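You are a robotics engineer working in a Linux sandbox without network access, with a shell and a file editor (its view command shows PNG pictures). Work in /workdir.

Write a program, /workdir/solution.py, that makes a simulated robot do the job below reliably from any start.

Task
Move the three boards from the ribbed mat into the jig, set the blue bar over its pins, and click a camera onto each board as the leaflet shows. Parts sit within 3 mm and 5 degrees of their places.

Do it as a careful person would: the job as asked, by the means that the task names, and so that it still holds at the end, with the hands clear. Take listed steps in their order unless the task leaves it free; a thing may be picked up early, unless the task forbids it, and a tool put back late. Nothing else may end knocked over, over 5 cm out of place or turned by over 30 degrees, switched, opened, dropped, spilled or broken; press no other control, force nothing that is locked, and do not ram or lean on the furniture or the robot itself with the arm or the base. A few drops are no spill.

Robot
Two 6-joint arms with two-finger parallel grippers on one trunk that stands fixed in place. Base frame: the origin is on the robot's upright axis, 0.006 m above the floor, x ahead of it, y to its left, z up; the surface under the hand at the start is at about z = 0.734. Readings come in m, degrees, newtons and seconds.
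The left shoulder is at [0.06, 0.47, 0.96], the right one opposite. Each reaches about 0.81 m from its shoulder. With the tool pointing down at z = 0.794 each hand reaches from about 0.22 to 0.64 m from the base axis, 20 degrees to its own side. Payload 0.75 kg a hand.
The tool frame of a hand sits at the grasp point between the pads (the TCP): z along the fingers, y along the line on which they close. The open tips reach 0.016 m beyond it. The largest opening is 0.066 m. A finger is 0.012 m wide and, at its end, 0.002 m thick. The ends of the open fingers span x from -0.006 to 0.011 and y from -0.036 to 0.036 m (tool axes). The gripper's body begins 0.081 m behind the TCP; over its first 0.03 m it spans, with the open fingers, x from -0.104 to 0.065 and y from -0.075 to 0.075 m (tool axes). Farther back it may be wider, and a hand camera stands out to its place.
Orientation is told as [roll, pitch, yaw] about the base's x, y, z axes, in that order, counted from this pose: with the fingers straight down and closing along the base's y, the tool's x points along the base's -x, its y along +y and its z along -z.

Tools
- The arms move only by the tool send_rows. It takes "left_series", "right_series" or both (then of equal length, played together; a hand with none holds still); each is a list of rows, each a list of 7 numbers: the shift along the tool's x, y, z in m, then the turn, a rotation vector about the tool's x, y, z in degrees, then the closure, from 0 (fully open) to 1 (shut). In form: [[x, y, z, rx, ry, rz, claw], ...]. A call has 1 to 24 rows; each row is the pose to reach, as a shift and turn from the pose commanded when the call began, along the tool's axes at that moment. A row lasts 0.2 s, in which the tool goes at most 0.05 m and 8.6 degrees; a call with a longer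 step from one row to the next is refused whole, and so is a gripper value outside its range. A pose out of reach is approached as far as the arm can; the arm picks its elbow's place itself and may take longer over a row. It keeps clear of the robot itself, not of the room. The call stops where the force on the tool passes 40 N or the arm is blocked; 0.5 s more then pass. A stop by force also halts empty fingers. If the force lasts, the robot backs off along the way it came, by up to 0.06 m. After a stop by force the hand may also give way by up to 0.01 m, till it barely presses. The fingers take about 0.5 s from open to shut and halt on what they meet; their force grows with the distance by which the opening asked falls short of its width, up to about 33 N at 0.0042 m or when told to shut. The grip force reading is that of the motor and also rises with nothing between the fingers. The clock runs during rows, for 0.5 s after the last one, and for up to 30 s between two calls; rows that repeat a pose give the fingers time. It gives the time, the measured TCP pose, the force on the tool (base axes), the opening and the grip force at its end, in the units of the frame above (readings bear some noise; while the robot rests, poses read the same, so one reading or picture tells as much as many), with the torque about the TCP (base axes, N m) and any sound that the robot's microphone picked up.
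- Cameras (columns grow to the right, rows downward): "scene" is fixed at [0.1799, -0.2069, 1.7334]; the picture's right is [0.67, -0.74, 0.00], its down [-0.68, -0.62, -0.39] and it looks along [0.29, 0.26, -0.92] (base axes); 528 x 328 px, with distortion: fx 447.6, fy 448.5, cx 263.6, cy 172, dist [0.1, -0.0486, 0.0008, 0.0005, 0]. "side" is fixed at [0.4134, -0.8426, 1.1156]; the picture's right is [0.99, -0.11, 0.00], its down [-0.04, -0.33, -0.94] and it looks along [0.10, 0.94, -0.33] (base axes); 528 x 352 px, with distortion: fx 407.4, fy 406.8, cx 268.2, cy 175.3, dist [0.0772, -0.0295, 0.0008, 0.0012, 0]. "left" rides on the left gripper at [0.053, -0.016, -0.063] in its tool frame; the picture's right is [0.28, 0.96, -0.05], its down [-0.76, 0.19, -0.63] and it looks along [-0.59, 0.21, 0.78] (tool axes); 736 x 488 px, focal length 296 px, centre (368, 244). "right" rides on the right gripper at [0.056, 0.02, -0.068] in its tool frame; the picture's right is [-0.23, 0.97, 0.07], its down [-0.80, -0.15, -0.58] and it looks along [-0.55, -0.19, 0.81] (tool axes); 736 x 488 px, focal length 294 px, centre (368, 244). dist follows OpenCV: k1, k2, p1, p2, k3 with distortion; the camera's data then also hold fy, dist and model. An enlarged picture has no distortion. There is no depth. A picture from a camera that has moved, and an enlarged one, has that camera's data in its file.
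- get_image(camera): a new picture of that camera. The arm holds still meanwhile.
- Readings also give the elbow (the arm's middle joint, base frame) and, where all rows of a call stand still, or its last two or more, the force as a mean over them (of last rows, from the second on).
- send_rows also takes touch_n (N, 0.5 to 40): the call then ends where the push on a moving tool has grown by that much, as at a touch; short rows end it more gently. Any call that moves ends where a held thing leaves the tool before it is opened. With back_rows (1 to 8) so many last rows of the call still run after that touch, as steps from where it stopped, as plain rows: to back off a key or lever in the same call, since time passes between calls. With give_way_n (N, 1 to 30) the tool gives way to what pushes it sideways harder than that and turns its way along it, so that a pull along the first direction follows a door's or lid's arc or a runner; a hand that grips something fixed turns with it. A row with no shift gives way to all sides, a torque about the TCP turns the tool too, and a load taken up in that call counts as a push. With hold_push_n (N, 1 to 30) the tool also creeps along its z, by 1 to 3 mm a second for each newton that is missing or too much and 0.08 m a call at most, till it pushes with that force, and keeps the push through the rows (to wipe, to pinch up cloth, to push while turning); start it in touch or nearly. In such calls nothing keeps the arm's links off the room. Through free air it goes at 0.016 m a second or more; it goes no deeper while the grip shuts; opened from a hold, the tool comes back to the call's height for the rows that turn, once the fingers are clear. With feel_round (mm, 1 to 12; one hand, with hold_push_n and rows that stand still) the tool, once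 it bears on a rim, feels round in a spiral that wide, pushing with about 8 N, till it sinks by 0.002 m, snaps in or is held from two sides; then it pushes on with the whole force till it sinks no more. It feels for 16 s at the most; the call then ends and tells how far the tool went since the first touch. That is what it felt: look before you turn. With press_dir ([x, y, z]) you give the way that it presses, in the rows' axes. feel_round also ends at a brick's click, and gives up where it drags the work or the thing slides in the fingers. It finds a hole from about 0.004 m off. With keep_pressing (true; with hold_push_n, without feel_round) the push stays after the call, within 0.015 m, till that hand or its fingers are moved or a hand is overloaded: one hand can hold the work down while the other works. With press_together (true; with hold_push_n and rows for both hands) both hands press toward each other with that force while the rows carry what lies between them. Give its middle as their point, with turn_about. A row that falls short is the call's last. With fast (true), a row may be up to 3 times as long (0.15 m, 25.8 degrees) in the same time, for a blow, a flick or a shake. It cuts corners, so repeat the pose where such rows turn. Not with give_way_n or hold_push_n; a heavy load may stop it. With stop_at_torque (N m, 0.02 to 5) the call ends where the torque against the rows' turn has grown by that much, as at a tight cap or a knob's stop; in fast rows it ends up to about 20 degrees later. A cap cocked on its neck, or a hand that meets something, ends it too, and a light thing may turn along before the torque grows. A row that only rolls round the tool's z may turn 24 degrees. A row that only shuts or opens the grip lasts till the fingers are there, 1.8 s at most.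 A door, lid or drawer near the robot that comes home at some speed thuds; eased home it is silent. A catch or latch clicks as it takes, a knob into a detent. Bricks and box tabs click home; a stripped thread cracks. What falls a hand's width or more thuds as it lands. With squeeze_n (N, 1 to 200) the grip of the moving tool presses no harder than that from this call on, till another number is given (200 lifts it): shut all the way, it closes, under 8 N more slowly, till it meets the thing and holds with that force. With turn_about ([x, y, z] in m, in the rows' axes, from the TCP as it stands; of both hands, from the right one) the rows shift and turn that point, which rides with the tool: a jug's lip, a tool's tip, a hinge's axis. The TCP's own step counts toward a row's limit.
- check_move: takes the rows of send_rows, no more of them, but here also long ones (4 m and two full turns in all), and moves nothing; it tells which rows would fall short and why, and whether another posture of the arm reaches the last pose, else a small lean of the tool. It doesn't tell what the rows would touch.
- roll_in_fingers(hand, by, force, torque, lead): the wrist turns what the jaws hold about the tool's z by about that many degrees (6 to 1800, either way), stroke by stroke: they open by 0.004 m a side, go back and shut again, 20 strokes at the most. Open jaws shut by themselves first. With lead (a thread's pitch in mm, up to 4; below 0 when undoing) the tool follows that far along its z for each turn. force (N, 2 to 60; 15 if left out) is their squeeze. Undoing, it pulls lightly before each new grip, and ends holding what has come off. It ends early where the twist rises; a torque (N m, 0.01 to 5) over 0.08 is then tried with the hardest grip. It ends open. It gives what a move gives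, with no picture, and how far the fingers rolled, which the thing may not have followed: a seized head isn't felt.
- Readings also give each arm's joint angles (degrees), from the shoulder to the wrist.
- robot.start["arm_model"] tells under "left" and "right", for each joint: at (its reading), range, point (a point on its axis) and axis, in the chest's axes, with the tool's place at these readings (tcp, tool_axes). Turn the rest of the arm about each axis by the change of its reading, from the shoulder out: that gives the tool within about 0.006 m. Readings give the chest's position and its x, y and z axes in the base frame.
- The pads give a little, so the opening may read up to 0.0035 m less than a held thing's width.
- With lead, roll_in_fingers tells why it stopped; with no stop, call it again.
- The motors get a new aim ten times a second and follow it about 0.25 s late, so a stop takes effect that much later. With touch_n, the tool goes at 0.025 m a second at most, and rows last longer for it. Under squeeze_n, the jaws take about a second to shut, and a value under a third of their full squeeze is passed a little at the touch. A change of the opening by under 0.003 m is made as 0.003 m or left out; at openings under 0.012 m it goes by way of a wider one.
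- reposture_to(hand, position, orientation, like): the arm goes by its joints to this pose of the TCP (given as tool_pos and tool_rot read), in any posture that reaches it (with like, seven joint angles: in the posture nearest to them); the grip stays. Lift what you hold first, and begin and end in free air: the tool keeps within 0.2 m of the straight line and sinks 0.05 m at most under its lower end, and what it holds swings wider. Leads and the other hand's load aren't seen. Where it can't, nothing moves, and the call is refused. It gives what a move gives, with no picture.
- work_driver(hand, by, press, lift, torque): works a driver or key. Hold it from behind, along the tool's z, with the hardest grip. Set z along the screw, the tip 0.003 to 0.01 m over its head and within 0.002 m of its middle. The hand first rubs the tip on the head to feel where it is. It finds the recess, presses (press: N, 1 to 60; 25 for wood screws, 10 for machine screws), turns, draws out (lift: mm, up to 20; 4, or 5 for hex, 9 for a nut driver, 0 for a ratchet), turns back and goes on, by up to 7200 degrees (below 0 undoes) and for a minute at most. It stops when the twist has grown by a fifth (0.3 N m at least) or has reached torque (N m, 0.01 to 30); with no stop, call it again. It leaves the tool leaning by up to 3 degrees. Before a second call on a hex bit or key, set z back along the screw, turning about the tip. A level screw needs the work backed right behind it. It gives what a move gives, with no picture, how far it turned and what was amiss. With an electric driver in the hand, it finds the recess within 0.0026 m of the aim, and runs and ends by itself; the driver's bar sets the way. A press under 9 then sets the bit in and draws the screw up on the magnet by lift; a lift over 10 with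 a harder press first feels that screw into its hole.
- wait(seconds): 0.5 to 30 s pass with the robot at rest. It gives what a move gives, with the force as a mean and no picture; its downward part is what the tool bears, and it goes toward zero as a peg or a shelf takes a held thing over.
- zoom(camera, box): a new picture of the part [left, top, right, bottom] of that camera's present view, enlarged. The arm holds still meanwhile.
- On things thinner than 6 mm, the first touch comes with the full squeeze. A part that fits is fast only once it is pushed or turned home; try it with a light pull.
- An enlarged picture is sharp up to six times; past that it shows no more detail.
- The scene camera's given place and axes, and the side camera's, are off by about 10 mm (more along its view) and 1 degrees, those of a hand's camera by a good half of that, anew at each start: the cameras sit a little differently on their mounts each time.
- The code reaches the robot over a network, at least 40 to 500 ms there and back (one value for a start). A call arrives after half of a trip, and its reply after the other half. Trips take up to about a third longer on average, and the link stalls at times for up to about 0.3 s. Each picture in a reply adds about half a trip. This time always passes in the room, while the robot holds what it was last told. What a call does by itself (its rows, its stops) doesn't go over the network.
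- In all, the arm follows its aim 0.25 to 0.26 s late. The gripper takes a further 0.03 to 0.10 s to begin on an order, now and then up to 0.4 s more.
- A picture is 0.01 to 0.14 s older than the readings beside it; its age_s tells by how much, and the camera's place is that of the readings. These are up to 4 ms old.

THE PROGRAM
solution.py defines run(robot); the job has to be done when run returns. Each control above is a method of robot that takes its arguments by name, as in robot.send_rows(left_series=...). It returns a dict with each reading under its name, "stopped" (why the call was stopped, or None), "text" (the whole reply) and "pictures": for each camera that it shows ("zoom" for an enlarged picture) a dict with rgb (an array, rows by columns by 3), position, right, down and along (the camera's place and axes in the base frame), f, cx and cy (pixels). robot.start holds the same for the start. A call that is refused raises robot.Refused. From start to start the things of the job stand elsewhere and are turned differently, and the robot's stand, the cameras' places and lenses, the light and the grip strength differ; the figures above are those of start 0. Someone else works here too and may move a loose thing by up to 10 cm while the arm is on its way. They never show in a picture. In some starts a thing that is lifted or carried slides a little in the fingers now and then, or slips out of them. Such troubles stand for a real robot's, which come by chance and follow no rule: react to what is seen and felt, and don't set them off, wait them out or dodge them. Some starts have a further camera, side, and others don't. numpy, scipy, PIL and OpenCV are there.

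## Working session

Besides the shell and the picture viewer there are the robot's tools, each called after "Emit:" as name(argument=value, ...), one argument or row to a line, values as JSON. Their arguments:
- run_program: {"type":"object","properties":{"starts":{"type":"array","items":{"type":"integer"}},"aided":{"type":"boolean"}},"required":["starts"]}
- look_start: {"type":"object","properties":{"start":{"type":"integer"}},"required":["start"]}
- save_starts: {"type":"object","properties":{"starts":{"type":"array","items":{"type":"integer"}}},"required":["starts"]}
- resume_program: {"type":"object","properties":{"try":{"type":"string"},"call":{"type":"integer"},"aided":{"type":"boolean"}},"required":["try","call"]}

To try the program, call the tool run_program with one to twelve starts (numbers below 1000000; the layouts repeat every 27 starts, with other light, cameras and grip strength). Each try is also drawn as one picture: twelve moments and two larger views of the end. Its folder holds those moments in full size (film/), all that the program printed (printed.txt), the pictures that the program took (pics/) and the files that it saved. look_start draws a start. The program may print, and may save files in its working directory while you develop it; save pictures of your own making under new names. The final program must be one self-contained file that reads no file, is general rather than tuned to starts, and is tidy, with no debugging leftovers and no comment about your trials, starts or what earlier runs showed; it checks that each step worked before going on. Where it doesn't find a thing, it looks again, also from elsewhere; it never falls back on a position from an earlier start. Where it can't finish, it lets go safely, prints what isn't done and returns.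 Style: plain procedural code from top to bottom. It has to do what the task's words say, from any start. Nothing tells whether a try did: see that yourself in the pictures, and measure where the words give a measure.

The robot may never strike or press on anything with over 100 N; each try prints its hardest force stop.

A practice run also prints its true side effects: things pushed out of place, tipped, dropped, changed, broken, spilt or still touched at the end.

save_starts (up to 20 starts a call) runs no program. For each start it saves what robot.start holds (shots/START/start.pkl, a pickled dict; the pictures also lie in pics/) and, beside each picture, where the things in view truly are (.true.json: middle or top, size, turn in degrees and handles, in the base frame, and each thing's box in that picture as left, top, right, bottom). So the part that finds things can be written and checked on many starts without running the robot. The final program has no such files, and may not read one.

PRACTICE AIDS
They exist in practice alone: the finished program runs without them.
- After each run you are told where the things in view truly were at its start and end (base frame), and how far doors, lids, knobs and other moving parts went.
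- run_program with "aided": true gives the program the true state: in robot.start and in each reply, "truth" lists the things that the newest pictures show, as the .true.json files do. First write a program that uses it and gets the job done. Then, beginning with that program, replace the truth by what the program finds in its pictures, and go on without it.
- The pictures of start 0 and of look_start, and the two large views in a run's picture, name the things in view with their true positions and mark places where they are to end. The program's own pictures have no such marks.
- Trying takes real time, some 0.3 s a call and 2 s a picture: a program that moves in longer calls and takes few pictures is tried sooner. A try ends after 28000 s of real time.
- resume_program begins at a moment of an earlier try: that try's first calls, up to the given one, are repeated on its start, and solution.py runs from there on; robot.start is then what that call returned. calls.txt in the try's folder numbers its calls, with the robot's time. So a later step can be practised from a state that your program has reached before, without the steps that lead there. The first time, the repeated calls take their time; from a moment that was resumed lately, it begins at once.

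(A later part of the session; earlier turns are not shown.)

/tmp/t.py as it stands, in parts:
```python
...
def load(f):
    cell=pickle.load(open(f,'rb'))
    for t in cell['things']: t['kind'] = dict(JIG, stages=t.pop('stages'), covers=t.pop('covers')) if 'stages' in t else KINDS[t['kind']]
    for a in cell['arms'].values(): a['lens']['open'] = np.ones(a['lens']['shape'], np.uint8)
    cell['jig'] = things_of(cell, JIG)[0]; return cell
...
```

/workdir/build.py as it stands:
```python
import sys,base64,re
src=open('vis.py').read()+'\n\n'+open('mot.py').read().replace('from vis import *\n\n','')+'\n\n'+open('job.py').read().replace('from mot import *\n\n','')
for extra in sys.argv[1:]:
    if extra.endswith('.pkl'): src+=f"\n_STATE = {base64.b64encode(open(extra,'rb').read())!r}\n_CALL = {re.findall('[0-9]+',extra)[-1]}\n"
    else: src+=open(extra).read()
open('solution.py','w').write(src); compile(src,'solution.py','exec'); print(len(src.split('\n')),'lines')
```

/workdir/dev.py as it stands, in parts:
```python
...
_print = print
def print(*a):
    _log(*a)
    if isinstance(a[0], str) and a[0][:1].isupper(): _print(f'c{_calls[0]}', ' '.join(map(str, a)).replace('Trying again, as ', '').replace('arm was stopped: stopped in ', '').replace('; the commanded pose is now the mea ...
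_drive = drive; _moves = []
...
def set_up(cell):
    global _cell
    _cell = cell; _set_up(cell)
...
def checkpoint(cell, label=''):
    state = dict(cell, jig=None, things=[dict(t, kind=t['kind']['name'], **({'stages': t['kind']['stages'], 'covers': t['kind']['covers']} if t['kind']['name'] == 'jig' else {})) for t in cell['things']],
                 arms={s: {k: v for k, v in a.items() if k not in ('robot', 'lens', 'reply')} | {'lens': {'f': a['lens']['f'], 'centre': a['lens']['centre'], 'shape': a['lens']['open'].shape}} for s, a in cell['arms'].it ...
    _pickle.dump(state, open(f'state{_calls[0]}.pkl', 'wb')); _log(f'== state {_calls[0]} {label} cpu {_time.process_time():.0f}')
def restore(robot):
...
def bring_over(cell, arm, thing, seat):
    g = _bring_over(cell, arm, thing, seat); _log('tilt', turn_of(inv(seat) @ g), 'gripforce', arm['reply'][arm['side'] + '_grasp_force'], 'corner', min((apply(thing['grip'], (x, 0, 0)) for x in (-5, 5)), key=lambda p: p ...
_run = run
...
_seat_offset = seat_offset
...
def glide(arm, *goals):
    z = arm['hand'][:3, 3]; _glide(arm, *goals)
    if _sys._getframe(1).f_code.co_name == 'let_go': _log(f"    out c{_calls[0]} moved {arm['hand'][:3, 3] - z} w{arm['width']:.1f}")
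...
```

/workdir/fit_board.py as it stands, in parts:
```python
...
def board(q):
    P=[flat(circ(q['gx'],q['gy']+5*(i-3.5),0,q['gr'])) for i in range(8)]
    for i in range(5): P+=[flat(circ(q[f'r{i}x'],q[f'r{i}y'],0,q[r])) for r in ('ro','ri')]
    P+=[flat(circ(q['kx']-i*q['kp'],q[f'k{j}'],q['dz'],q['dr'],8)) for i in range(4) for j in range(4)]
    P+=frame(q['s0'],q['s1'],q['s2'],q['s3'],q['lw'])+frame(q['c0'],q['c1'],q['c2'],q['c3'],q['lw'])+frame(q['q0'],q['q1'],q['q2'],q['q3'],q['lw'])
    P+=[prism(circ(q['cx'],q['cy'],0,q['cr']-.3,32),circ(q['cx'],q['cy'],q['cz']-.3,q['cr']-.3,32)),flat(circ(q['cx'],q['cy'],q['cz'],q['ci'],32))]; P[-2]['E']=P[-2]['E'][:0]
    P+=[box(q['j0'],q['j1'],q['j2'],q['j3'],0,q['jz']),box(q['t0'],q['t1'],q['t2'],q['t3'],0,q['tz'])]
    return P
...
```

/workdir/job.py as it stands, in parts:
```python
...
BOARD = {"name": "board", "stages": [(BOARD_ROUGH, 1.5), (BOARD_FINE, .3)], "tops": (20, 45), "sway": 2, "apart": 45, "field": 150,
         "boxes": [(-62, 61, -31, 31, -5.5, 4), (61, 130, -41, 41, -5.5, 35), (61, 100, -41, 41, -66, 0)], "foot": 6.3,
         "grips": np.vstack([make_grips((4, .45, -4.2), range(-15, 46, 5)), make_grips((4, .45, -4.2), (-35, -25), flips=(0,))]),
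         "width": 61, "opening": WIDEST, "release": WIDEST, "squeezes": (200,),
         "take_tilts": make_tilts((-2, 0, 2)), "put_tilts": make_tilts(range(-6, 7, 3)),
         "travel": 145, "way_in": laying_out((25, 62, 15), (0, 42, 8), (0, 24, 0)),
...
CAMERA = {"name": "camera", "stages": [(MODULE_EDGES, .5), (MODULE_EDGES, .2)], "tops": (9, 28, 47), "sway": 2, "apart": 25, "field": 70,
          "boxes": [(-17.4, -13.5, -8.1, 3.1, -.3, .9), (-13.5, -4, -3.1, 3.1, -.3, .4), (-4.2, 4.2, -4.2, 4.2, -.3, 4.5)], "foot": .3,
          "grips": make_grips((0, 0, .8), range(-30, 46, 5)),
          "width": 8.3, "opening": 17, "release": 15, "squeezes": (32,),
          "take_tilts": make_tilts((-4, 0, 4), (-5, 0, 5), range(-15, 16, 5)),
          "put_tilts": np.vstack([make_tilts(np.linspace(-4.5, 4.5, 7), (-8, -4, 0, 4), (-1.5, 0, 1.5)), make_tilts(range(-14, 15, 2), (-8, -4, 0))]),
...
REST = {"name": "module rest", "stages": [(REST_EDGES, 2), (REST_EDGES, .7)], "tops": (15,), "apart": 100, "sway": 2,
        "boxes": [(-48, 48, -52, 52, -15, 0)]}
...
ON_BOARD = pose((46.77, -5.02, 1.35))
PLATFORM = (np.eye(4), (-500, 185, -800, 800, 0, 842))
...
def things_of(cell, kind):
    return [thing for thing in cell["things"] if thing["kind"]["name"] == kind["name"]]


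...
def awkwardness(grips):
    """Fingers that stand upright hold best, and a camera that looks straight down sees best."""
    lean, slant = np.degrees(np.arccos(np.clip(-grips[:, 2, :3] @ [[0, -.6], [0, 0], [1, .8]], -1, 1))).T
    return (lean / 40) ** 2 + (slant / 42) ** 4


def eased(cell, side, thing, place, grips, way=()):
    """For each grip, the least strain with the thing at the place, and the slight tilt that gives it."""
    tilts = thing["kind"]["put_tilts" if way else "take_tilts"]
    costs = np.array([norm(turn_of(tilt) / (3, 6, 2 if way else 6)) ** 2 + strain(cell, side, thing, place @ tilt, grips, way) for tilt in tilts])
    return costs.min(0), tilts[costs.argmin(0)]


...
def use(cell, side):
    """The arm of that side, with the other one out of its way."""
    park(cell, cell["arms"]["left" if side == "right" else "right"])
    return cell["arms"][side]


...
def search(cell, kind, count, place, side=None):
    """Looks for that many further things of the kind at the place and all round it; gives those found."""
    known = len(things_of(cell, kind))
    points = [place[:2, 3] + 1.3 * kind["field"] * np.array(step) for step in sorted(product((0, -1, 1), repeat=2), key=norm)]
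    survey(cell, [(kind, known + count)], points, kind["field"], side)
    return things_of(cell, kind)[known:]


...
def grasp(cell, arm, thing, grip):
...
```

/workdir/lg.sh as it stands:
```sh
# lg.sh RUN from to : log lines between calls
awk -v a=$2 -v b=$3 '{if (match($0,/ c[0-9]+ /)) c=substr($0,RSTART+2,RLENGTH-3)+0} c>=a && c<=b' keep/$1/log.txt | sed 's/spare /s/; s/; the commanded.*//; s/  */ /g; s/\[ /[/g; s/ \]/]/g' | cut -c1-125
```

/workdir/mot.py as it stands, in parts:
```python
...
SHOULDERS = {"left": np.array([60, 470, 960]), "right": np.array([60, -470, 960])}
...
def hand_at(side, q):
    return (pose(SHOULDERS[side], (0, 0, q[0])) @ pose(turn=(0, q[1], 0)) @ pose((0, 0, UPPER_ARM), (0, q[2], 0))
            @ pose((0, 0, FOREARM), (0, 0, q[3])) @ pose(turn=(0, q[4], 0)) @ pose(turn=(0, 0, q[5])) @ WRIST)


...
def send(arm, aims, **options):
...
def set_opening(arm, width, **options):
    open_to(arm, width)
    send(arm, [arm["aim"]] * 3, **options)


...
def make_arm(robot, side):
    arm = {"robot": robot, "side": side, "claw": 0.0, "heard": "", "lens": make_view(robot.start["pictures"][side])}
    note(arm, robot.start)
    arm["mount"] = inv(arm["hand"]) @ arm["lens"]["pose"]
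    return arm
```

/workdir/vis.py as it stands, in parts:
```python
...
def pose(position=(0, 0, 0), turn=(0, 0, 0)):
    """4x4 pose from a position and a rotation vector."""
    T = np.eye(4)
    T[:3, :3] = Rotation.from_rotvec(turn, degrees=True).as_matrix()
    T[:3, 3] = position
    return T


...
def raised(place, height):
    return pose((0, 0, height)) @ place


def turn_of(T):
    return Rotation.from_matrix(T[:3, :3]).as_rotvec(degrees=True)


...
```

```bash
cd /workdir && python - <<'EOF'
import pickle,glob,re
from job import *
np.set_printoptions(suppress=True,precision=0,linewidth=200)
seen={}
for d in sorted(glob.glob('keep/0*_start*')):
    st=glob.glob(d+'/state*.pkl')
    if not st: continue
    try: c=pickle.load(open(st[0],'rb'))
    except Exception: continue
    seen[int(d.split('start')[1])]=[c['arms'][s]['mount'][:3,3] for s in ('left','right')]
for k in sorted(seen): print(k,*seen[k],end=' | ')
print()
G=[]
for i in range(27):
    s=pickle.load(open(f'shots/{i}/start.pkl','rb'))
    class R: start=s
    G+= [make_arm(R,side)['mount'][:3,3] for side in SHOULDERS]
G=np.array(G); print(np.sort(G[:,1])); print(G.min(0),G.max(0))
EOF
```

```text
0 [ 53. -17. -81.] [ 45.  16. -78.] | 1 [ 50.  -8. -84.] [ 34.  10. -76.] | 2 [ 41. -13. -81.] [ 47.  11. -83.] | 3 [ 38.  -9. -69.] [ 39.  16. -75.] | 4 [ 40. -20. -83.] [ 40.   6. -64.] | 5 [ 52. -14. -84.] [ 45.  15. -86.] | 6 [ 44.  -5. -72.] [ 51.  15. -85.] | 7 [ 49. -11. -86.] [ 50.  14. -74.] | 8 [ 42.  -9. -75.] [ 53.   9. -79.] | 10 [ 49.  -4. -83.] [ 40.  11. -76.] | 12 [ 43.  -8. -72.] [ 45.  10. -83.] | 13 [ 34. -11. -74.] [ 47.  11. -78.] | 14 [ 31. -15. -68.] [ 55.  17. -89.] | 15 [ 50. -21. -89.] [ 48.  10. -82.] | 20 [ 41.  -2. -73.] [ 46.   8. -77.] | 24 [ 54. -17. -98.] [ 45.   8. -88.]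 | 26 [ 45.  -6. -81.] [ 50.  13. -81.] | 29 [ 50. -17. -94.] [ 47.   8. -74.] | 30 [ 43. -15. -75.] [ 46.  22. -87.] | 31 [ 45. -14. -86.] [ 39.  17. -76.] | 35 [ 45. -19. -86.] [ 47.  10. -83.] | 40 [ 39. -19. -77.] [ 50.  14. -83.] | 42 [ 51.  -6. -81.] [ 52.  15. -87.] | 51 [ 40. -14. -69.] [ 56.   8. -89.] | 53 [ 44. -15. -87.] [ 55.   9. -82.] | 
[-19. -19. -17. -16. -16. -15. -13. -13. -12. -12. -12. -11. -10. -10. -10. -10. -10. -10. -10. -10. -10. -10.  -9.  -8.  -8.  -7.  -5.   5.   6.   6.   7.   7.   7.   8.   9.  10.  11.  11.  12.
  12.  12.  12.  13.  13.  14.  15.  15.  15.  15.  15.  16.  17.  17.  19.]
[ 39. -19. -85.] [ 54.  19. -78.]
```

```bash
cd /workdir && for r in keep/03[2-9]_* keep/052_*; do awk -v r=$(basename $r) '/camera grasp/{first=1} /camera check_hold/{ if(first){first=0; next}; s=$0; sub(/.* d\[/,"",s); gsub(/[\[\]]/," ",s); split(s,a," "); if (a[1]^2+a[2]^2+a[3]^2>0.8 || a[5]^2>16) {t=$0; gsub(/ +/," ",t); print r, t, (prev ~ /nudge|press/ ? "contact?" : "")} } {prev=$0}' $r/log.txt; done | grep -v "contact\|start30\|start40" | sed 's/camera check_hold r5//' | head -40; echo; grep -h "camera check_hold" keep/052_start{29,35,42,51,53}/log.txt keep/039*/log.txt | grep -o "q[01]\.[0-9]" | sort | uniq -c | tr '\n' ' '
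```

```text
032_start14  #148 c439 camera check_hold<carry r5 q0.58 d[ 0.2 0.2 -1.4] [-0.1 -0.3 0.5] 
032_start14  #150 c442 camera check_hold<set_in r5 q0.62 d[ 0.5 0. -0.2] [ 1.1 -6.7 -2. ] 
035_start15  #131 c391  q0.82 d[-0.7 -0.2 0.9] [-0.5 5.6 0.8] 
035_start15  #195 c643  q0.76 d[-0.1 -0. 1.1] [-0.1 -1.4 0.2] 
035_start24  #121 c344  q0.92 d[0.8 0. 0.4] [-0.3 0.8 0.4] 
036_start12  #17 c338  q0.84 d[0.3 0. 1.5] [0.9 0.2 0.1] 
039_start0  #151 c416  q0.73 d[ 0.1 -0.1 -2. ] [ 0.2 -1.1 0.1] 
039_start1  #155 c437  q0.90 d[ 0.1 -0. -1.7] [-0.3 -0.3 -0. ] 
039_start7  #176 c477  q0.73 d[ 0.4 -0.1 -1.1] [-0.1 -1.2 0.2] 
052_start29  #157 c411  q0.89 d[ 0.2 -0.1 -0.9] [ 0.1 -0.9 -0.1] 
052_start42  #216 c627  q0.80 d[-0. -0.3 -0.3] [ 0.3 -5.7 -0.6] 
052_start42  #268 c785  q0.84 d[-0. -0. -1.2] [-0. -1.5 -0.1] 

      1 q0.6      48 q0.7     115 q0.8      56 q0.9       6 q1.0 
```

```bash
cd /workdir && for s in 42 51 53; do echo == $s; awk '/state .* camera/{on=1} on' keep/052_start$s/log.txt | grep -v "^plan" | grep "^tilt\|^check camera\|^press_home\|  press \|!!\|Trying\|state" | sed 's/  */ /g; s/\[ /[/g; s/ \]/]/g; s/gripforce/g/; s/Trying again, as//; s/ cpu.*//; s/; the comm.*//' | grep -v "board was not\|press c[0-9]* 2 " | cut -c1-90; done
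```

```text
== 42
== state 398 camera
 the camera was not seen where it was expected
== state 467 click_on
tilt [0. 0. -0.] g 20.8 corner [-2. -0. -0.6]
press_home camera [0.1 0.3 1.4] [0.7 -0.9 -0.1]
 press c489 8 moved [-0.6 0.7 -0.7] F[-0.3, -0.6, 9.7] q[72. 38.1] w7.3
 press c490 13 moved [-0.5 0.6 -0.3] F[0.2, -1.3, 14.2] q[72.1 38.] w7.3
 press c491 18 moved [-0.3 0.4 -0.1] F[3.4, -2.8, 16.7] q[72.1 38.1] w7.3
check camera [-0. 0.7 0.6] [-0.4 0.4 4.]
 the camera is not seen on its seat
== state 530 click_on
tilt [0. 0. -0.] g 8.7 corner [-2.4 0. 0.5]
press_home camera [-0.3 0.1 1.2] [-1.1 1.3 0.1]
 press c544 8 moved [-0.9 0.6 -1.2] F[4.3, -3.0, 9.0] q[70.3 41.8] w7.8
 press c545 13 moved [-0.2 0.1 -0.4] F[8.5, -6.3, 13.3] q[70.3 42.1] w7.8
 press c546 18 moved [-0.2 0.3 -0.2] F[10.1, -8.4, 16.1] q[70.2 42.3] w7.8
check camera [-0.4 -0.2 0.7] [-0.3 0.4 -0.3]
== state 561 tamp
 press c574 5 moved [-0.3 0.4 -0.5] F[2.8, -2.4, 7.0] q[70.9 39.] w0.0
 !! 575 ['heard: snap'] None
 press c575 10 moved [-0.6 0.6 -1.] F[2.9, -3.0, 10.7] q[71. 39.] w0.0
check camera [-0.1 0.1 -0.4] [-0.3 0.2 1.4]
== state 580 camera
 !! 603 [] stopped in row 9 (right hand): the held thing left the tool
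 the right arm was stopped: stopped in row 9 (right hand): the held thing left the tool
== state 623 click_on
tilt [14. -8. 0.] g 21.3 corner [0.5 0.1 1.8]
check camera [-0.4 0.1 1.6] [0. -0.5 6.1]
 the camera is not seen on its seat
== state 669 click_on
tilt [4.6 -3.9 1.5] g 4.5 corner [-1.9 0.1 1.8]
press_home camera [-1.1 0.8 2.2] [12.5 5.3 6.1]
press_home camera [-0.7 0.3 1.9] [12.7 3.1 4.4]
 press c705 3 moved [-0.3 -0.2 -1.1] F[3.4, 1.8, 6.0] q[76.8 38.] w8.4
press_home camera [-0.6 0.2 1.9] [14.7 2.4 2.7]
 press c708 8 moved [-0.1 -0.5 -0.2] F[1.1, 0.8, 11.1] q[76.8 38.1] w8.4
 press c709 13 moved [-0.4 -0.4 0.] F[2.9, 3.5, 14.1] q[76.7 38.4] w8.4
 press c710 18 moved [-0.5 -0.5 0.] F[3.0, 3.9, 19.2] q[76.6 38.7] w8.4
check camera [-0.2 0.6 0.9] [-0.2 0.8 2.1]
== state 732 tamp
 press c748 5 moved [1.1 -3. -1.] F[2.3, 0.5, 8.8] q[75.3 35.5] w0.0
 !! 749 ['heard: snap'] None
 press c749 10 moved [-1.3 -1.4 -0.4] F[2.3, 2.6, 11.8] q[75.1 35.5] w0.0
check camera [0. 0.2 -0.1] [-0.1 -0.1 2.5]
== state 754 camera
== state 778 click_on
tilt [1.5 -8. 0.] g 20.5 corner [-1.5 -0. 2.8]
press_home camera [0.7 0.1 1.6] [1.4 0.5 0.3]
 !! 797 ['heard: snap'] None
 press c797 8 moved [-0.6 -0.4 -1.5] F[6.0, 5.0, 10.5] q[75.2 28.4] w7.3
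check camera [0.1 -0.2 0.2] [-0. -0.1 -0.]
== 51
== state 567 camera
== state 607 click_on
tilt [-12. -8. 0.] g 32.8 corner [-1. -0.1 0.3]
check camera [-0.4 -0.5 0.9] [-0.3 0.1 -2.]
== state 636 tamp
 press c656 5 moved [0.9 2.7 -1.3] F[3.3, -2.8, 8.6] q[72.5 44.7] w0.0
 !! 657 ['heard: snap'] None
 press c657 10 moved [-1.6 4.5 -5.3] F[-1.5, 0.3, 14.3] q[72.6 45.1] w0.0
check camera [-0. -0.4 -0.] [-0.1 0.1 -1.7]
== state 662 camera
== state 678 click_on
 the jig was not seen where it was expected
== state 684 click_on
tilt [0. 0. 0.] g 33.3 corner [-0.5 0. 0.4]
press_home camera [0.7 0.7 1.5] [0.5 -0.4 0.4]
 !! 704 ['heard: snap'] None
 press c704 8 moved [-0.7 -0.3 -1.2] F[0.9, 2.2, 10.1] q[70.9 46.2] w7.2
check camera [5.2 -0.7 4.8] [-0.2 -1.6 -0.2]
 the camera is not seen on its seat
== state 716 board
== state 732 set_in
tilt [0. 0. 0.] g 32.3 corner [1.7 0.4 -4.1]
 press c752 7 moved [-0.4 0.3 -1.8] F[9.2, 7.0, 1.4] q[71.5 38.9] w60.0
press_home board [-0.1 -0.2 0.] [-0. -0.3 0.]
check camera [0.1 0.2 0.2] [-0. 0.1 0.5]
== state 764 camera
== state 778 click_on
tilt [0. 0. 0.] g 32.5 corner [-2.9 -0. 0.2]
 !! 795 ['heard: snap'] None
press_home camera [0.1 0.2 0.1] [0.2 -0.1 0.1]
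check camera [2.5 2.7 7.8] [0.3 -1.3 -0.2]
 the camera is not seen on its seat
== state 809 board
== state 910 set_in
tilt [0. 0. 0.] g 33.1 corner [0.8 0.5 -4.5]
 press c923 7 moved [-0.1 -0.3 -2.] F[5.7, 2.9, 5.7] q[66.1 47.4] w60.0
press_home board [-0. -0.1 0.2] [-0.1 0.1 0.]
 the board is not seen on its seat
== 53
== state 262 camera
== state 305 click_on
tilt [0. 0. -0.] g 27.6 corner [-2. -0.1 0.7]
press_home camera [0.5 0. 1.5] [-0.1 -1. -0.2]
 press c324 8 moved [-0.4 0.6 -0.3] F[0.2, -0.6, 11.1] q[73.4 35.1] w7.3
 !! 325 ['heard: snap'] None
 press c325 13 moved [-0.3 0.2 -1.1] F[2.9, -3.1, 12.4] q[73.4 35.3] w7.3
check camera [0.1 0.2 0.1] [-0.1 -0.1 0.1]
== state 332 camera
== state 348 click_on
tilt [4.6 -3.9 1.5] g 28.2 corner [-0.4 0. -1.]
press_home camera [-0. 0.9 2.1] [5.7 -5. 1.8]
 press c369 8 moved [-0.5 -0.8 -0.4] F[0.4, 0.5, 8.1] q[78.9 32.9] w7.3
 press c370 13 moved [-0.1 -0.4 0.1] F[5.2, 5.0, 13.2] q[78.8 33.4] w7.3
 press c371 18 moved [-0.1 -0.1 0.] F[4.5, 3.8, 16.8] q[78.8 33.3] w7.3
check camera [0.1 -0.2 1.1] [0.3 0.1 -5.3]
 the camera is not seen on its seat
== state 411 click_on
tilt [4.6 -7.9 1.5] g 9.9 corner [-0.5 0. 1.1]
press_home camera [-0.5 0.3 1.5] [5. 0.3 1.7]
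 press c424 8 moved [-0.8 -1. -1.7] F[6.8, 7.9, 8.5] q[80.7 24.5] w7.8
 press c425 13 moved [-1.5 -0.7 -0.7] F[9.7, 8.2, 11.0] q[80. 26.3] w7.9
 press c426 18 moved [-1.6 -0.3 0.1] F[9.7, 9.6, 14.5] q[79.4 27.6] w7.8
check camera [-0.1 0.4 1.2] [-0.1 -0. 1.]
== state 445 tamp
 press c459 5 moved [-0.4 -0.8 -0.5] F[-0.4, 0.5, 8.7] q[75.2 37.1] w0.0
 !! 460 ['heard: snap'] None
 press c460 10 moved [0.8 -5.4 -4.7] F[-0.1, -0.5, 10.1] q[75.6 36.8] w0.0
check camera [-0.2 0.3 0.2] [-0.3 -0.3 2.5]
== state 465 camera
== state 479 click_on
tilt [2. -4. 0.] g 27.4 corner [-1.5 -0.2 -0.2]
press_home camera [1.2 0.2 2.6] [1.2 -5.3 0.1]
press_home camera [0.6 -0.1 1.7] [0.2 -4.4 -0.1]
 !! 513 ['heard: snap'] None
 press c513 8 moved [-0.5 -0.6 -1.] F[0.2, -1.6, 9.6] q[75.7 28.9] w7.3
check camera [-0. 0.2 0.2] [-0.1 0. -0.5]
```

```bash
cd /workdir && sh lg.sh 052_start51 700 716; echo ...; sh lg.sh 052_start51 793 826 | grep -v "^plan"; grep -h -A3 "heard: snap" keep/052_start{29,35,42,53}/log.txt | grep " out "
```

```text
 nudge c700 [-0. -0.4 -6.3] miss [0.2 0.1 2.1] s[20.5] F[-3.0, -3.3, 3.6] w7.2
 press c701 2 moved [0.6 0.7 -0.2] F[0.8, 1.1, 4.9] q[70.8 46.1] w7.2
 #231 c702 camera check_hold r5 q0.83 d[-0. 0. -0.] [0. 0.1 -0.]
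 #232 c703 jig press_home r3 q0.60 d[0.2 -0. -0.3] [-0.1 -0.1 0.]
press_home camera [0.7 0.7 1.5] [0.5 -0.4 0.4]
 !! 704 ['heard: snap'] None
 press c704 8 moved [-0.7 -0.3 -1.2] F[0.9, 2.2, 10.1] q[70.9 46.2] w7.2
 out c707 moved [-3.7 -2.4 6.6] w12.4
 out c708 moved [-1.8 -1.8 25.4] w10.4
 #233 c710 camera on_seat r16 q1.00 d[5.5 0.2 5.] [-0.1 -1.4 -0.1]
 #234 c711 jig on_seat r16 q0.47 d[0.2 0.9 0.3] [0.1 0.2 0.1]
check camera [5.2 -0.7 4.8] [-0.2 -1.6 -0.2]
Trying again, as the camera is not seen on its seat
 #235 c715 board on_seat r16 q0.76 d[5.8 0. 3.1] [-0. -3. -0.7]
 #236 c716 jig on_seat r16 q0.80 d[0.5 0.3 0.4] [-0.1 -0.2 -0.2]
check board [5.4 -0.4 2.8] [0. -2.8 -0.5]
== state 716 board cpu 140
plan board [568.2 -73.7 760.7] cost 2.1 right lean 20 flip 
...
 #268 c793 jig hover r2 q0.70 d[-0.6 -0.3 -0.2] [-0. 0. 0.1]
hover camera [0.1 0.1 5.6] [0.1 -0.1 -0.1]
 nudge c794 [0. 0. -6.1] miss [0. 0.3 1.8] s[25.] F[-3.8, -2.2, 2.7] w7.2
 !! 795 ['heard: snap'] None
 press c795 2 moved [0.1 0. -1.3] F[2.9, 2.1, 5.2] q[68.6 42.8] w7.2
 #269 c796 camera check_hold r5 q0.89 d[0. -0. 0.1] [0. 0.1 0.]
 #270 c797 jig press_home r3 q0.70 d[0.1 0.2 0.] [0. -0. -0.]
press_home camera [0.1 0.2 0.1] [0.2 -0.1 0.1]
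 out c800 moved [-1.5 -1.4 8.4] w11.8
 out c801 moved [-0.8 -1. 27.8] w12.0
 #271 c803 camera on_seat r16 q0.49 d[2.8 3.5 8.4] [0.1 -0.8 -0.3]
 #272 c804 jig on_seat r16 q0.41 d[0.2 0.8 0.4] [-0.2 0.6 -0.1]
check camera [2.5 2.7 7.8] [0.3 -1.3 -0.2]
Trying again, as the camera is not seen on its seat
 #273 c808 board on_seat r16 q0.83 d[8.2 0.8 1.9] [0.2 -3.5 0.1]
 #274 c809 jig on_seat r16 q0.69 d[1.3 -0.1 -0.1] [0.1 -0.7 0.2]
check board [6.8 0.9 2.5] [0.1 -2.8 -0.]
== state 809 board cpu 161
 #275 c811 board approach r32 q0.76 d[1. -0.2 0.7] [-0.1 -0.7 -0.2]
 #276 c813 board approach r8 q0.28 d[-0.5 2.4 2.1] [1.3 0.5 -2.9]
Trying again, as the board was not seen where it was expected
 #277 c819 board discover r7.5 q0.68 d[-2.9 -0.3 0.5] [0.9 -1.1 -0.]
 #278 c822 board approach r32 q0.81 d[-7.5 0.6 -0.9] [-0.4 -2.7 -0.1]
 #279 c824 board approach r8 q0.28 d[-0.8 3.4 -0.2] [0.5 0.6 -3.]
Trying again, as the board was not seen where it was expected
    out c347 moved [-7.8  1.5 -1.1] w10.2
    out c348 moved [ 0.9  0.8 30.5] w10.2
    out c389 moved [-8.5  2.2  1.9] w10.2
    out c390 moved [ 0.3  0.1 31.3] w10.2
    out c332 moved [-10.2   0.3   0.1] w10.4
    out c333 moved [ 1.7  0.9 32.3] w10.4
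    out c387 moved [-8.6 -2.4 -0.8] w10.4
    out c388 moved [ 0.  -0.8 29.5] w10.4
    out c445 moved [-11.4   0.4  -0.9] w10.4
    out c446 moved [ 0.7 -1.1 30.4] w10.4
    out c800 moved [-8.8 -1.  -0.1] w10.3
    out c801 moved [ 0.7  0.9 31. ] w10.3
    out c328 moved [-9.2 -3.4  1.2] w10.3
    out c329 moved [ 0.8  0.1 31. ] w10.3
    out c516 moved [-8.  -0.6  0.1] w10.3
    out c517 moved [ 0.   1.4 30.1] w10.3
```

```bash
cd /workdir && python - <<'EOF'
import pickle
from job import *
np.set_printoptions(suppress=True,precision=1,linewidth=200)
M=pickle.load(open('keep/052_start51/moves.pkl','rb'))
H=lambda m,k:hand_at(m['side'],m[k])[:3,3]
for i,m in enumerate(M):
    d=H(m,'q1')-H(m,'q0')
    if min(norm(d-(-3.7,-2.4,6.6)),norm(d-(-1.5,-1.4,8.4)))<.15:
        for m in M[i-3:i+2]: print(H(m,'q0'),'->',H(m,'q1'),'want',hand_at(m['side'],m['want'][-1])[:3,3],'aim',m['aim1'][:3,3],np.round(m['trim'],2).tolist())
        print()
EOF
sed -n '704,709p;798,802p' runs/052_start51/calls.txt | cut -c1-250
```

```text
[612.6 -75.8 764.5] -> [613.1 -75.1 764.2] want [610.8 -77.7 759.4] aim [613.4 -75.6 768.2] [-0.01, -0.04, -0.07, -0.27, -0.11, 0.15]
[613.1 -75.1 764.2] -> [612.4 -75.4 763. ] want [605.7 -83.1 744.2] aim [608.5 -80.8 752.8] [-0.01, -0.04, -0.07, -0.27, -0.11, 0.15]
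[612.4 -75.4 763. ] -> [613.  -75.4 764.3] want [612.4 -75.4 763. ] aim [618.8 -69.8 785.3] [-0.01, -0.04, -0.07, -0.27, -0.11, 0.15]
[612.  -72.9 764.2] -> [608.4 -75.3 770.7] want [604.1 -76.2 764. ] aim [608.7 -67.6 792.9] [-0.01, -0.04, -0.07, -0.27, -0.11, 0.15]
[608.4 -75.3 770.7] -> [606.6 -77.1 796.1] want [608.4 -75.3 800.7] aim [612.5 -70.7 827.6] [0.06, 0.06, 0.01, -0.19, 0.04, 0.2]

[ 621.4 -170.1  767.2] -> [ 621.4 -169.8  762.9] want [ 621.4 -170.1  761.1] aim [ 626.9 -167.5  772.9] [-0.05, -0.07, -0.19, -0.03, 0.11, -0.03]
[ 621.4 -169.8  762.9] -> [ 621.5 -169.8  761.6] want [ 619.1 -171.1  758.6] aim [ 622.3 -169.9  767.4] [-0.05, -0.07, -0.19, -0.03, 0.11, -0.03]
[ 621.5 -169.8  761.6] -> [ 622.6 -169.3  764. ] want [ 621.5 -169.8  761.6] aim [ 629.2 -165.8  783.2] [-0.05, -0.07, -0.19, -0.03, 0.11, -0.03]
[ 622.1 -168.3  763.9] -> [ 620.6 -169.7  772.2] want [ 613.6 -170.   763.7] aim [ 620.3 -163.1  791.8] [-0.05, -0.07, -0.19, -0.03, 0.11, -0.03]
[ 620.6 -169.7  772.2] -> [ 619.7 -170.7  800. ] want [ 620.6 -169.7  802.2] aim [ 628.7 -164.2  833.7] [0.04, -0.0, 0.11, -0.01, 0.11, 0.03]

704 1611.9 s send_rows
705 1613.3 s send_rows
706 1615.0 s send_rows
707 1617.6 s send_rows
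708 1619.3 s send_rows
709 1619.6 s zoom
798 1795.5 s send_rows
799 1797.2 s send_rows
800 1800.0 s send_rows
801 1801.8 s send_rows
802 1802.0 s zoom
```

```bash
cd /workdir && t(){ awk -v a=$2 -v b=$3 'NR>=a-1 && NR<=b {if(p) printf "c%d %.1f  ", $1, $2-p; p=$2} END{print ""}' runs/052_start$1/calls.txt; }; t 51 705 708; t 51 798 801; t 53 326 329; t 53 514 517; t 29 345 348; t 29 387 390; t 35 330 333; t 35 385 388; t 35 443 446; t 42 798 801; grep -h " out " keep/039*/log.txt keep/035*/log.txt | grep "w1[0-4]" | awk '{print $NF}' | sort | uniq -c | tr '\n' ' '; sh lg.sh 052_start29 425 437 | grep "out\|!!\|check"
```

```text
c705 1.4  c706 1.7  c707 2.6  c708 1.7  
c798 1.4  c799 1.7  c800 2.8  c801 1.8  
c326 3.6  c327 1.6  c328 1.6  c329 2.4  
c514 3.0  c515 1.1  c516 1.6  c517 2.6  
c345 3.0  c346 1.3  c347 1.6  c348 2.4  
c387 2.7  c388 1.2  c389 1.7  c390 2.6  
c330 3.4  c331 2.4  c332 2.0  c333 2.7  
c385 3.2  c386 1.6  c387 1.9  c388 2.8  
c443 3.1  c444 1.6  c445 2.0  c446 2.7  
c798 3.2  c799 1.4  c800 1.8  c801 2.5  
      6 w10.0       8 w10.1      20 w10.2       2 w10.3       2 w10.4       2 w10.5       2 w10.6       1 w10.9       2 w11.0       1 w11.2  #165 c426 camera check_hold r5 q0.90 d[0. -0. 0.1] [-0. 0.1 0.]
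 out c430 moved [-10. 1.1 -0.9] w10.2
 out c431 moved [0.3 0.5 29.2] w10.2
check camera [0.2 -0.2 0.1] [-0.2 0.4 -0.2]
```

```bash
cd /workdir && cp x.py x_press.py && cat > x.py <<'EOF'

def _run(robot):
    cell = {"arms": {side: make_arm(robot, side) for side in SHOULDERS}, "things": [], "bench": 740.0, "fixed": [PLATFORM]}
    set_up(cell)
    search(cell, CAMERA, 4, things_of(cell, REST)[0]["place"])
    thing = things_of(cell, CAMERA)[0]; arm = use(cell, 'right'); G = CAMERA['grips']
    g = G[np.argmin(awkwardness(G) + eased(cell, 'right', thing, thing['place'], G)[0])]
    checkpoint(cell)
    grasp(cell, arm, thing, g)
    T = lambda: arm['reply']['time']
    for sq in [(32,), (200,), (6, 200), (32, 200), (12, 200), (20,)]:
        o = ''
        for s in sq:
            t = T(); set_opening(arm, 0, squeeze_n=s); o += f" s{s}: {T() - t:.1f}s w{arm['width']:.1f} F{arm['reply']['right_grasp_force']}"
        t = T(); send(arm, [arm['aim']] * 3); o += f" idle {T() - t:.1f}s F{arm['reply']['right_grasp_force']}"
        t = T(); set_opening(arm, arm['width'] + 3.4); o += f" open {T() - t:.1f}s w{arm['width']:.1f}"
        _print(o); set_opening(arm, 17)
EOF
python build.py dev.py x.py
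```

```text
1330 lines
```

Emit:
run_program(
  starts=[51],
  aided=true,
)

```text
start 51: the program ran to its end; ended at 101 s after 65 calls; force stops 0; side effects: none; picture: runs/053_start51/film.png
truly, at the start (base frame, m): terminal board middle [0.527, 0.359, 0.752], turned 95.0 degrees; terminal board middle [0.563, 0.25, 0.752], turned 99.0 degrees; terminal board middle [0.544, 0.154, 0.752], turned -71.0 degrees; hold-down bar middle [0.38, -0.06, 0.741], turned -93.0 degrees; scanner camera module middle [0.461, -0.276, 0.75], turned -137.0 degrees; scanner camera module middle [0.422, -0.308, 0.75], turned -141.0 degrees; scanner camera module middle [0.495, -0.311, 0.75], turned 38.0 degrees; scanner camera module middle [0.456, -0.347, 0.75], turned -153.0 degrees; module rest middle [0.459, -0.31, 0.74], turned -138.0 degrees; second receipt printer middle [0.468, 0.236, 0.757], turned to -12.9 degrees (shut 0.0, open 40.0); first receipt printer middle [0.431, 0.351, 0.757], turned to -12.9 degrees (shut 0.0, open 40.0)
truly, at the end (base frame, m): terminal board middle [0.527, 0.359, 0.752], turned 95.0 degrees; terminal board middle [0.563, 0.25, 0.752], turned 99.0 degrees; terminal board middle [0.544, 0.154, 0.752], turned -71.0 degrees; hold-down bar middle [0.38, -0.06, 0.741], turned -93.0 degrees; scanner camera module middle [0.461, -0.276, 0.75], turned -137.0 degrees; scanner camera module middle [0.422, -0.308, 0.75], turned -141.0 degrees; scanner camera module middle [0.495, -0.311, 0.75], turned 38.0 degrees; scanner camera module middle [0.456, -0.347, 0.75], turned -153.0 degrees; module rest middle [0.459, -0.31, 0.74], turned -138.0 degrees; first receipt printer middle [0.431, 0.351, 0.757], turned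 to -12.9 degrees (shut 0.0, open 40.0); second receipt printer middle [0.468, 0.236, 0.757], turned to -12.9 degrees (shut 0.0, open 40.0); camera leaflet middle [0.831, -0.102, 0.865], turned -84.0 degrees
truly, parts that move: second receipt printer turns from 0 (shut) to 40 (open) degrees: -12.9 at the start, -12.9 to -12.9 on the way, -12.9 at the end; first receipt printer turns from 0 (shut) to 40 (open) degrees: -12.9 at the start, -12.9 to -12.9 on the way, -12.9 at the end; third receipt printer turns from 0 (shut) to 40 (open) degrees: 0 at the start, 0 to 0 on the way, 0 at the end
 s32: 1.8s w7.2 F32.6 idle 1.4s F33.2 open 1.3s w10.2
 s200: 1.6s w7.2 F32.8 idle 1.3s F32.6 open 1.4s w10.2
 s6: 1.9s w7.4 F23.0 s200: 1.4s w7.4 F22.6 idle 1.3s F23.0 open 1.4s w10.4
 s32: 1.5s w7.2 F32.9 s200: 1.4s w7.2 F33.2 idle 1.4s F33.2 open 1.3s w10.2
 s12: 1.9s w7.4 F23.3 s200: 1.4s w7.4 F23.9 idle 1.4s F23.2 open 1.3s w10.4
 s20: 2.1s w7.4 F23.5 idle 1.4s F23.6 open 1.4s w10.4
real 58 cpu 7
```

```bash
cd /workdir && ls runs/053_start51/*.pkl && cp runs/053_start51/state*.pkl keep/s51_rest.pkl && cat > x.py <<'EOF'

def _run(robot):
    cell = restore(robot)
    thing = things_of(cell, CAMERA)[0]; arm = use(cell, 'right'); G = CAMERA['grips']
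    g = G[np.argmin(awkwardness(G) + eased(cell, 'right', thing, thing['place'], G)[0])]
    grasp(cell, arm, thing, g)
    T = lambda: arm['reply']['time']
    for s in (32, 200):
      o = ''
      for d in (3.6, 3.4, 3.3, 3.2, 3.1, 3, 2.8, 2.5, 2):
        set_opening(arm, 0, squeeze_n=s); w = arm['width']; send(arm, [arm['aim']] * 3)
        t = T(); set_opening(arm, arm['width'] + d); o += f" | {w:.2f}+{d} {T() - t:.1f}s w{arm['width']:.1f}"
      _print(o)
    _print(arm['reply']['text'][-300:])
EOF
python build.py dev.py runs/053_start51/state*.pkl x.py
```

```text
runs/053_start51/moves.pkl
runs/053_start51/state25.pkl
1330 lines
```

Emit:
resume_program(
  try="053_start51",
  call=25,
)

```text
start 51: the program ran to its end; ended at 139 s after 67 calls; force stops 0; side effects: cam module b is still touched; picture: runs/054_start51/film.png
truly, at the start (base frame, m): terminal board middle [0.527, 0.359, 0.752], turned 95.0 degrees; terminal board middle [0.563, 0.25, 0.752], turned 99.0 degrees; terminal board middle [0.544, 0.154, 0.752], turned -71.0 degrees; hold-down bar middle [0.38, -0.06, 0.741], turned -93.0 degrees; scanner camera module middle [0.461, -0.276, 0.75], turned -137.0 degrees; scanner camera module middle [0.422, -0.308, 0.75], turned -141.0 degrees; scanner camera module middle [0.495, -0.311, 0.75], turned 38.0 degrees; scanner camera module middle [0.456, -0.347, 0.75], turned -153.0 degrees; module rest middle [0.459, -0.31, 0.74], turned -138.0 degrees; second receipt printer middle [0.468, 0.236, 0.757], turned to -12.9 degrees (shut 0.0, open 40.0); first receipt printer middle [0.431, 0.351, 0.757], turned to -12.9 degrees (shut 0.0, open 40.0)
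truly, at the end (base frame, m): terminal board middle [0.527, 0.359, 0.752], turned 95.0 degrees; terminal board middle [0.563, 0.25, 0.752], turned 99.0 degrees; terminal board middle [0.544, 0.154, 0.752], turned -71.0 degrees; hold-down bar middle [0.38, -0.06, 0.741], turned -93.0 degrees; scanner camera module middle [0.461, -0.276, 0.75], turned -137.0 degrees; scanner camera module middle [0.422, -0.308, 0.75], turned -141.0 degrees; scanner camera module middle [0.495, -0.311, 0.75], turned 38.0 degrees; scanner camera module middle [0.457, -0.347, 0.75], turned -153.0 degrees; module rest middle [0.459, -0.31, 0.74], turned -138.0 degrees; first receipt printer middle [0.431, 0.351, 0.757], turned to -12.9 degrees (shut 0.0, open 40.0); second receipt printer middle [0.468, 0.236, 0.757], turned to -12.9 degrees (shut 0.0, open 40.0); camera leaflet middle [0.831, -0.102, 0.865], turned -84.0 degrees
truly, parts that move: second receipt printer turns from 0 (shut) to 40 (open) degrees: -12.9 at the start, -12.9 to -12.9 on the way, -12.9 at the end; first receipt printer turns from 0 (shut) to 40 (open) degrees: -12.9 at the start, -12.9 to -12.9 on the way, -12.9 at the end; third receipt printer turns from 0 (shut) to 40 (open) degrees: 0 at the start, 0 to 0 on the way, 0 at the end
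 | 7.20+3.6 1.3s w11.2 | 7.20+3.4 1.3s w10.2 | 7.20+3.3 1.4s w10.2 | 7.20+3.2 1.8s w10.2 | 7.20+3.1 2.0s w10.2 | 7.20+3 1.4s w10.2 | 7.20+2.8 1.4s w10.2 | 7.20+2.5 1.9s w10.2 | 7.20+2 1.8s w8.4
 | 7.20+3.6 1.3s w11.2 | 7.20+3.4 1.3s w10.2 | 7.20+3.3 1.6s w10.2 | 7.20+3.2 1.4s w10.2 | 7.20+3.1 1.4s w10.2 | 7.20+3 1.4s w10.2 | 7.20+2.8 1.3s w10.2 | 7.20+2.5 1.3s w10.2 | 7.20+2 1.8s w8.4
084
right_grasp_force: 0.1
right_joint angles: [31.8, 29.7, 0.0, 111.7, -23.3, 38.2, -78.1]
right_elbow: [0.2302, -0.364, 1.1911]
right joints allow a turn about the tool's z of: [250.0, -90.0]
chest position: [-0.0001, -0.0001, 0.9601]
chest axes: [[1.0, 0.0, 0.0], [0.0, 1.0, 0.0], [0.0, 0.0, 1.0]]
real 63 cpu 1
```

```bash
cd /workdir
python - <<'EOF'
import pickle
from job import *
M=pickle.load(open('keep/052_start51/moves.pkl','rb'))
H=lambda m,k:hand_at(m['side'],m[k])[:3,3]
for i,m in enumerate(M):
    if norm(H(m,'q1')-H(m,'q0')-(-3.7,-2.4,6.6))<.15: A=M[i-1]
open('x0.py','w').write(f'''

def begin(robot):
    cell = restore(robot); thing = [t for t in cell['things'] if 'grip' in t][0]; arm = cell['arms'][thing['side']]
    arm['aim'] = np.array({A['aim1'].tolist()}); arm['trim'] = np.array({A['trim'].tolist()}); arm['heard'] = 'snap'
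    thing['place'] = base = arm['hand'] @ inv(thing['grip']); t = [arm['reply']['time']]
    def say(what):
        _print(what, f"{{arm['reply']['time'] - t[0]:.1f}}s w{{arm['width']:.1f}} g{{arm['reply']['right_grasp_force']}}", (inv(base) @ arm['hand'] - thing['grip'])[:3, 3]); t[0] = arm['reply']['time']
    return cell, arm, thing, say
''')
EOF
cat > x.py <<'EOF'

def _run(robot):
    cell, arm, thing, say = begin(robot)
    for d in (3.4, 3.4, 4, 3):
        set_opening(arm, arm['width'] + d); say(f'open {d}')
        set_opening(arm, 0); say('shut')
EOF
python build.py dev.py keep/052_start51/state684.pkl x0.py x.py
```

```text
1331 lines
```

Emit:
resume_program(
  try="052_start51",
  call=705,
)

```text
start 51: the program ran to its end; ended at 1631 s after 9 calls; force stops 1, the hardest at 46 N; side effects: cam module d is still touched; picture: runs/055_start51/film.png
truly, at the start (base frame, m): terminal board middle [0.527, 0.359, 0.752], turned 95.0 degrees; terminal board middle [0.563, 0.25, 0.752], turned 99.0 degrees; terminal board middle [0.544, 0.154, 0.752], turned -71.0 degrees; hold-down bar middle [0.38, -0.06, 0.741], turned -93.0 degrees; scanner camera module middle [0.461, -0.276, 0.75], turned -137.0 degrees; scanner camera module middle [0.422, -0.308, 0.75], turned -141.0 degrees; scanner camera module middle [0.495, -0.311, 0.75], turned 38.0 degrees; scanner camera module middle [0.456, -0.347, 0.75], turned -153.0 degrees; module rest middle [0.459, -0.31, 0.74], turned -138.0 degrees; second receipt printer middle [0.468, 0.236, 0.757], turned to -12.9 degrees (shut 0.0, open 40.0); first receipt printer middle [0.431, 0.351, 0.757], turned to -12.9 degrees (shut 0.0, open 40.0)
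truly, at the end (base frame, m): terminal board middle [0.561, 0.012, 0.756], turned -85.0 degrees; terminal board middle [0.569, -0.08, 0.756], turned -85.0 degrees; terminal board middle [0.575, -0.172, 0.756], turned -85.0 degrees; hold-down bar middle [0.52, -0.083, 0.766], turned -85.0 degrees; scanner camera module middle [0.601, 0.008, 0.761], turned -87.0 degrees; scanner camera module middle [0.422, -0.308, 0.75], turned -141.0 degrees; scanner camera module middle [0.494, -0.312, 0.75], turned 38.0 degrees; scanner camera module middle [0.609, -0.084, 0.76], turned -83.0 degrees; second receipt printer middle [0.663, -0.077, 0.768], turned to 0.0 degrees (shut 0.0, open 40.0); third receipt printer middle [0.669, -0.167, 0.768], turned to -0.0 degrees (shut 0.0, open 40.0); first receipt printer middle [0.653, 0.028, 0.768], turned to -0.0 degrees (shut 0.0, open 40.0); camera leaflet middle [0.831, -0.102, 0.865], turned -84.0 degrees; module rest middle [0.459, -0.31, 0.74], turned -139.0 degrees; ribbed foam mat middle [0.585, 0.256, 0.739], turned -86.0 degrees; carton of shield cans middle [0.81, 0.245, 0.76], turned -48.0 degrees; carton of card readers middle [0.812, 0.242, 0.815], turned -53.0 degrees
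truly, parts that move: second receipt printer turns from 0 (shut) to 40 (open) degrees: -12.9 at the start, -85 to 0.4 on the way, 0 at the end; first receipt printer turns from 0 (shut) to 40 (open) degrees: -12.9 at the start, -85 to 0 on the way, -0 at the end; third receipt printer turns from 0 (shut) to 40 (open) degrees: 0 at the start, -85 to 1.4 on the way, -0 at the end
open 3.4 1.3s w12.0 g0.1 [-0.6 -0.4 -0.3]
shut 6.2s w7.6 g18.0 [ 0.3 -0.4  0.1]
open 3.4 1.3s w11.6 g0.0 [0.5 0.1 0.2]
shut 1.6s w7.2 g32.7 [ 1.  -1.   0.3]
open 4 1.9s w11.2 g0.1 [ 0.8 -0.5  0.3]
shut 1.5s w7.0 g32.7 [ 0.8 -0.5  0.3]
open 3 1.9s w8.4 g0.3 [ 1.4 -0.8  0.9]
shut 1.8s w7.0 g33.5 [ 1.4 -0.8  0.8]
real 15 cpu 1
```

```bash
cd /workdir && cat > x.py <<'EOF'

def _run(robot):
    cell, arm, thing, say = begin(robot); place = thing['place']; grip = thing.pop('grip')
    seat = [b['seat'] @ ON_BOARD for b in sorted(things_of(cell, BOARD), key=lambda board: -board["seat"][1, 3])][1]
    set_opening(arm, arm['width'] + 4.9); say('open')
    for _ in range(3):
        glide(arm, place @ pose((-9, 0, -4)) @ grip); say('back')
        if (inv(place) @ arm['hand'] - grip)[0, 3] < -6: break
    glide(arm, raised(arm['hand'], 30)); say('up')
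    set_opening(arm, 66); e = _seat_offset(arm, thing, cell['jig'], seat, 16); _print(e[:3, 3], turn_of(e))
EOF
python build.py dev.py keep/052_start51/state684.pkl x0.py x.py
```

```text
1335 lines
```

Emit:
resume_program(
  try="052_start51",
  call=705,
)

```text
start 51: the program ran to its end; ended at 1615 s after 2 calls; force stops 0; side effects: cam board b is still touched; picture: runs/056_start51/film.png
truly, at the start (base frame, m): terminal board middle [0.527, 0.359, 0.752], turned 95.0 degrees; terminal board middle [0.563, 0.25, 0.752], turned 99.0 degrees; terminal board middle [0.544, 0.154, 0.752], turned -71.0 degrees; hold-down bar middle [0.38, -0.06, 0.741], turned -93.0 degrees; scanner camera module middle [0.461, -0.276, 0.75], turned -137.0 degrees; scanner camera module middle [0.422, -0.308, 0.75], turned -141.0 degrees; scanner camera module middle [0.495, -0.311, 0.75], turned 38.0 degrees; scanner camera module middle [0.456, -0.347, 0.75], turned -153.0 degrees; module rest middle [0.459, -0.31, 0.74], turned -138.0 degrees; second receipt printer middle [0.468, 0.236, 0.757], turned to -12.9 degrees (shut 0.0, open 40.0); first receipt printer middle [0.431, 0.351, 0.757], turned to -12.9 degrees (shut 0.0, open 40.0)
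truly, at the end (base frame, m): terminal board middle [0.561, 0.012, 0.756], turned -85.0 degrees; terminal board middle [0.568, -0.08, 0.756], turned -85.0 degrees; terminal board middle [0.575, -0.172, 0.756], turned -85.0 degrees; hold-down bar middle [0.52, -0.083, 0.766], turned -85.0 degrees; scanner camera module middle [0.601, 0.008, 0.761], turned -87.0 degrees; scanner camera module middle [0.422, -0.308, 0.75], turned -141.0 degrees; scanner camera module middle [0.494, -0.312, 0.75], turned 38.0 degrees; scanner camera module middle [0.608, -0.085, 0.76], turned -85.0 degrees; second receipt printer middle [0.662, -0.077, 0.768], turned to 0.0 degrees (shut 0.0, open 40.0); third receipt printer middle [0.669, -0.167, 0.768], turned to -0.0 degrees (shut 0.0, open 40.0); first receipt printer middle [0.653, 0.028, 0.768], turned to -0.0 degrees (shut 0.0, open 40.0); camera leaflet middle [0.831, -0.102, 0.865], turned -84.0 degrees; module rest middle [0.459, -0.31, 0.74], turned -139.0 degrees; ribbed foam mat middle [0.585, 0.256, 0.739], turned -86.0 degrees; carton of shield cans middle [0.81, 0.245, 0.76], turned -48.0 degrees; carton of card readers middle [0.812, 0.242, 0.815], turned -53.0 degrees
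truly, parts that move: second receipt printer turns from 0 (shut) to 40 (open) degrees: -12.9 at the start, -12.9 to 0 on the way, 0 at the end; first receipt printer turns from 0 (shut) to 40 (open) degrees: -12.9 at the start, -12.9 to -0 on the way, -0 at the end; third receipt printer turns from 0 (shut) to 40 (open) degrees: -0 at the start, -0 to -0 on the way, -0 at the end
dth']:.1f} g{arm['reply']['right_grasp_force']}", (inv(base) @ arm['hand'] - thing['grip'])[:3, 3]); t[0] = arm['reply']['time']
                                                                                                                                            ~~~~~^^^^^^^^
KeyError: 'grip'

real 2 cpu 0
```

```bash
cd /workdir && sed -i "s/grip = thing.pop('grip')/grip = thing['grip']/; s/    set_opening(arm, 66); e =/    thing.pop('grip'); set_opening(arm, 66); e =/" x.py && python build.py dev.py keep/052_start51/state684.pkl x0.py x.py
```

```text
1335 lines
```

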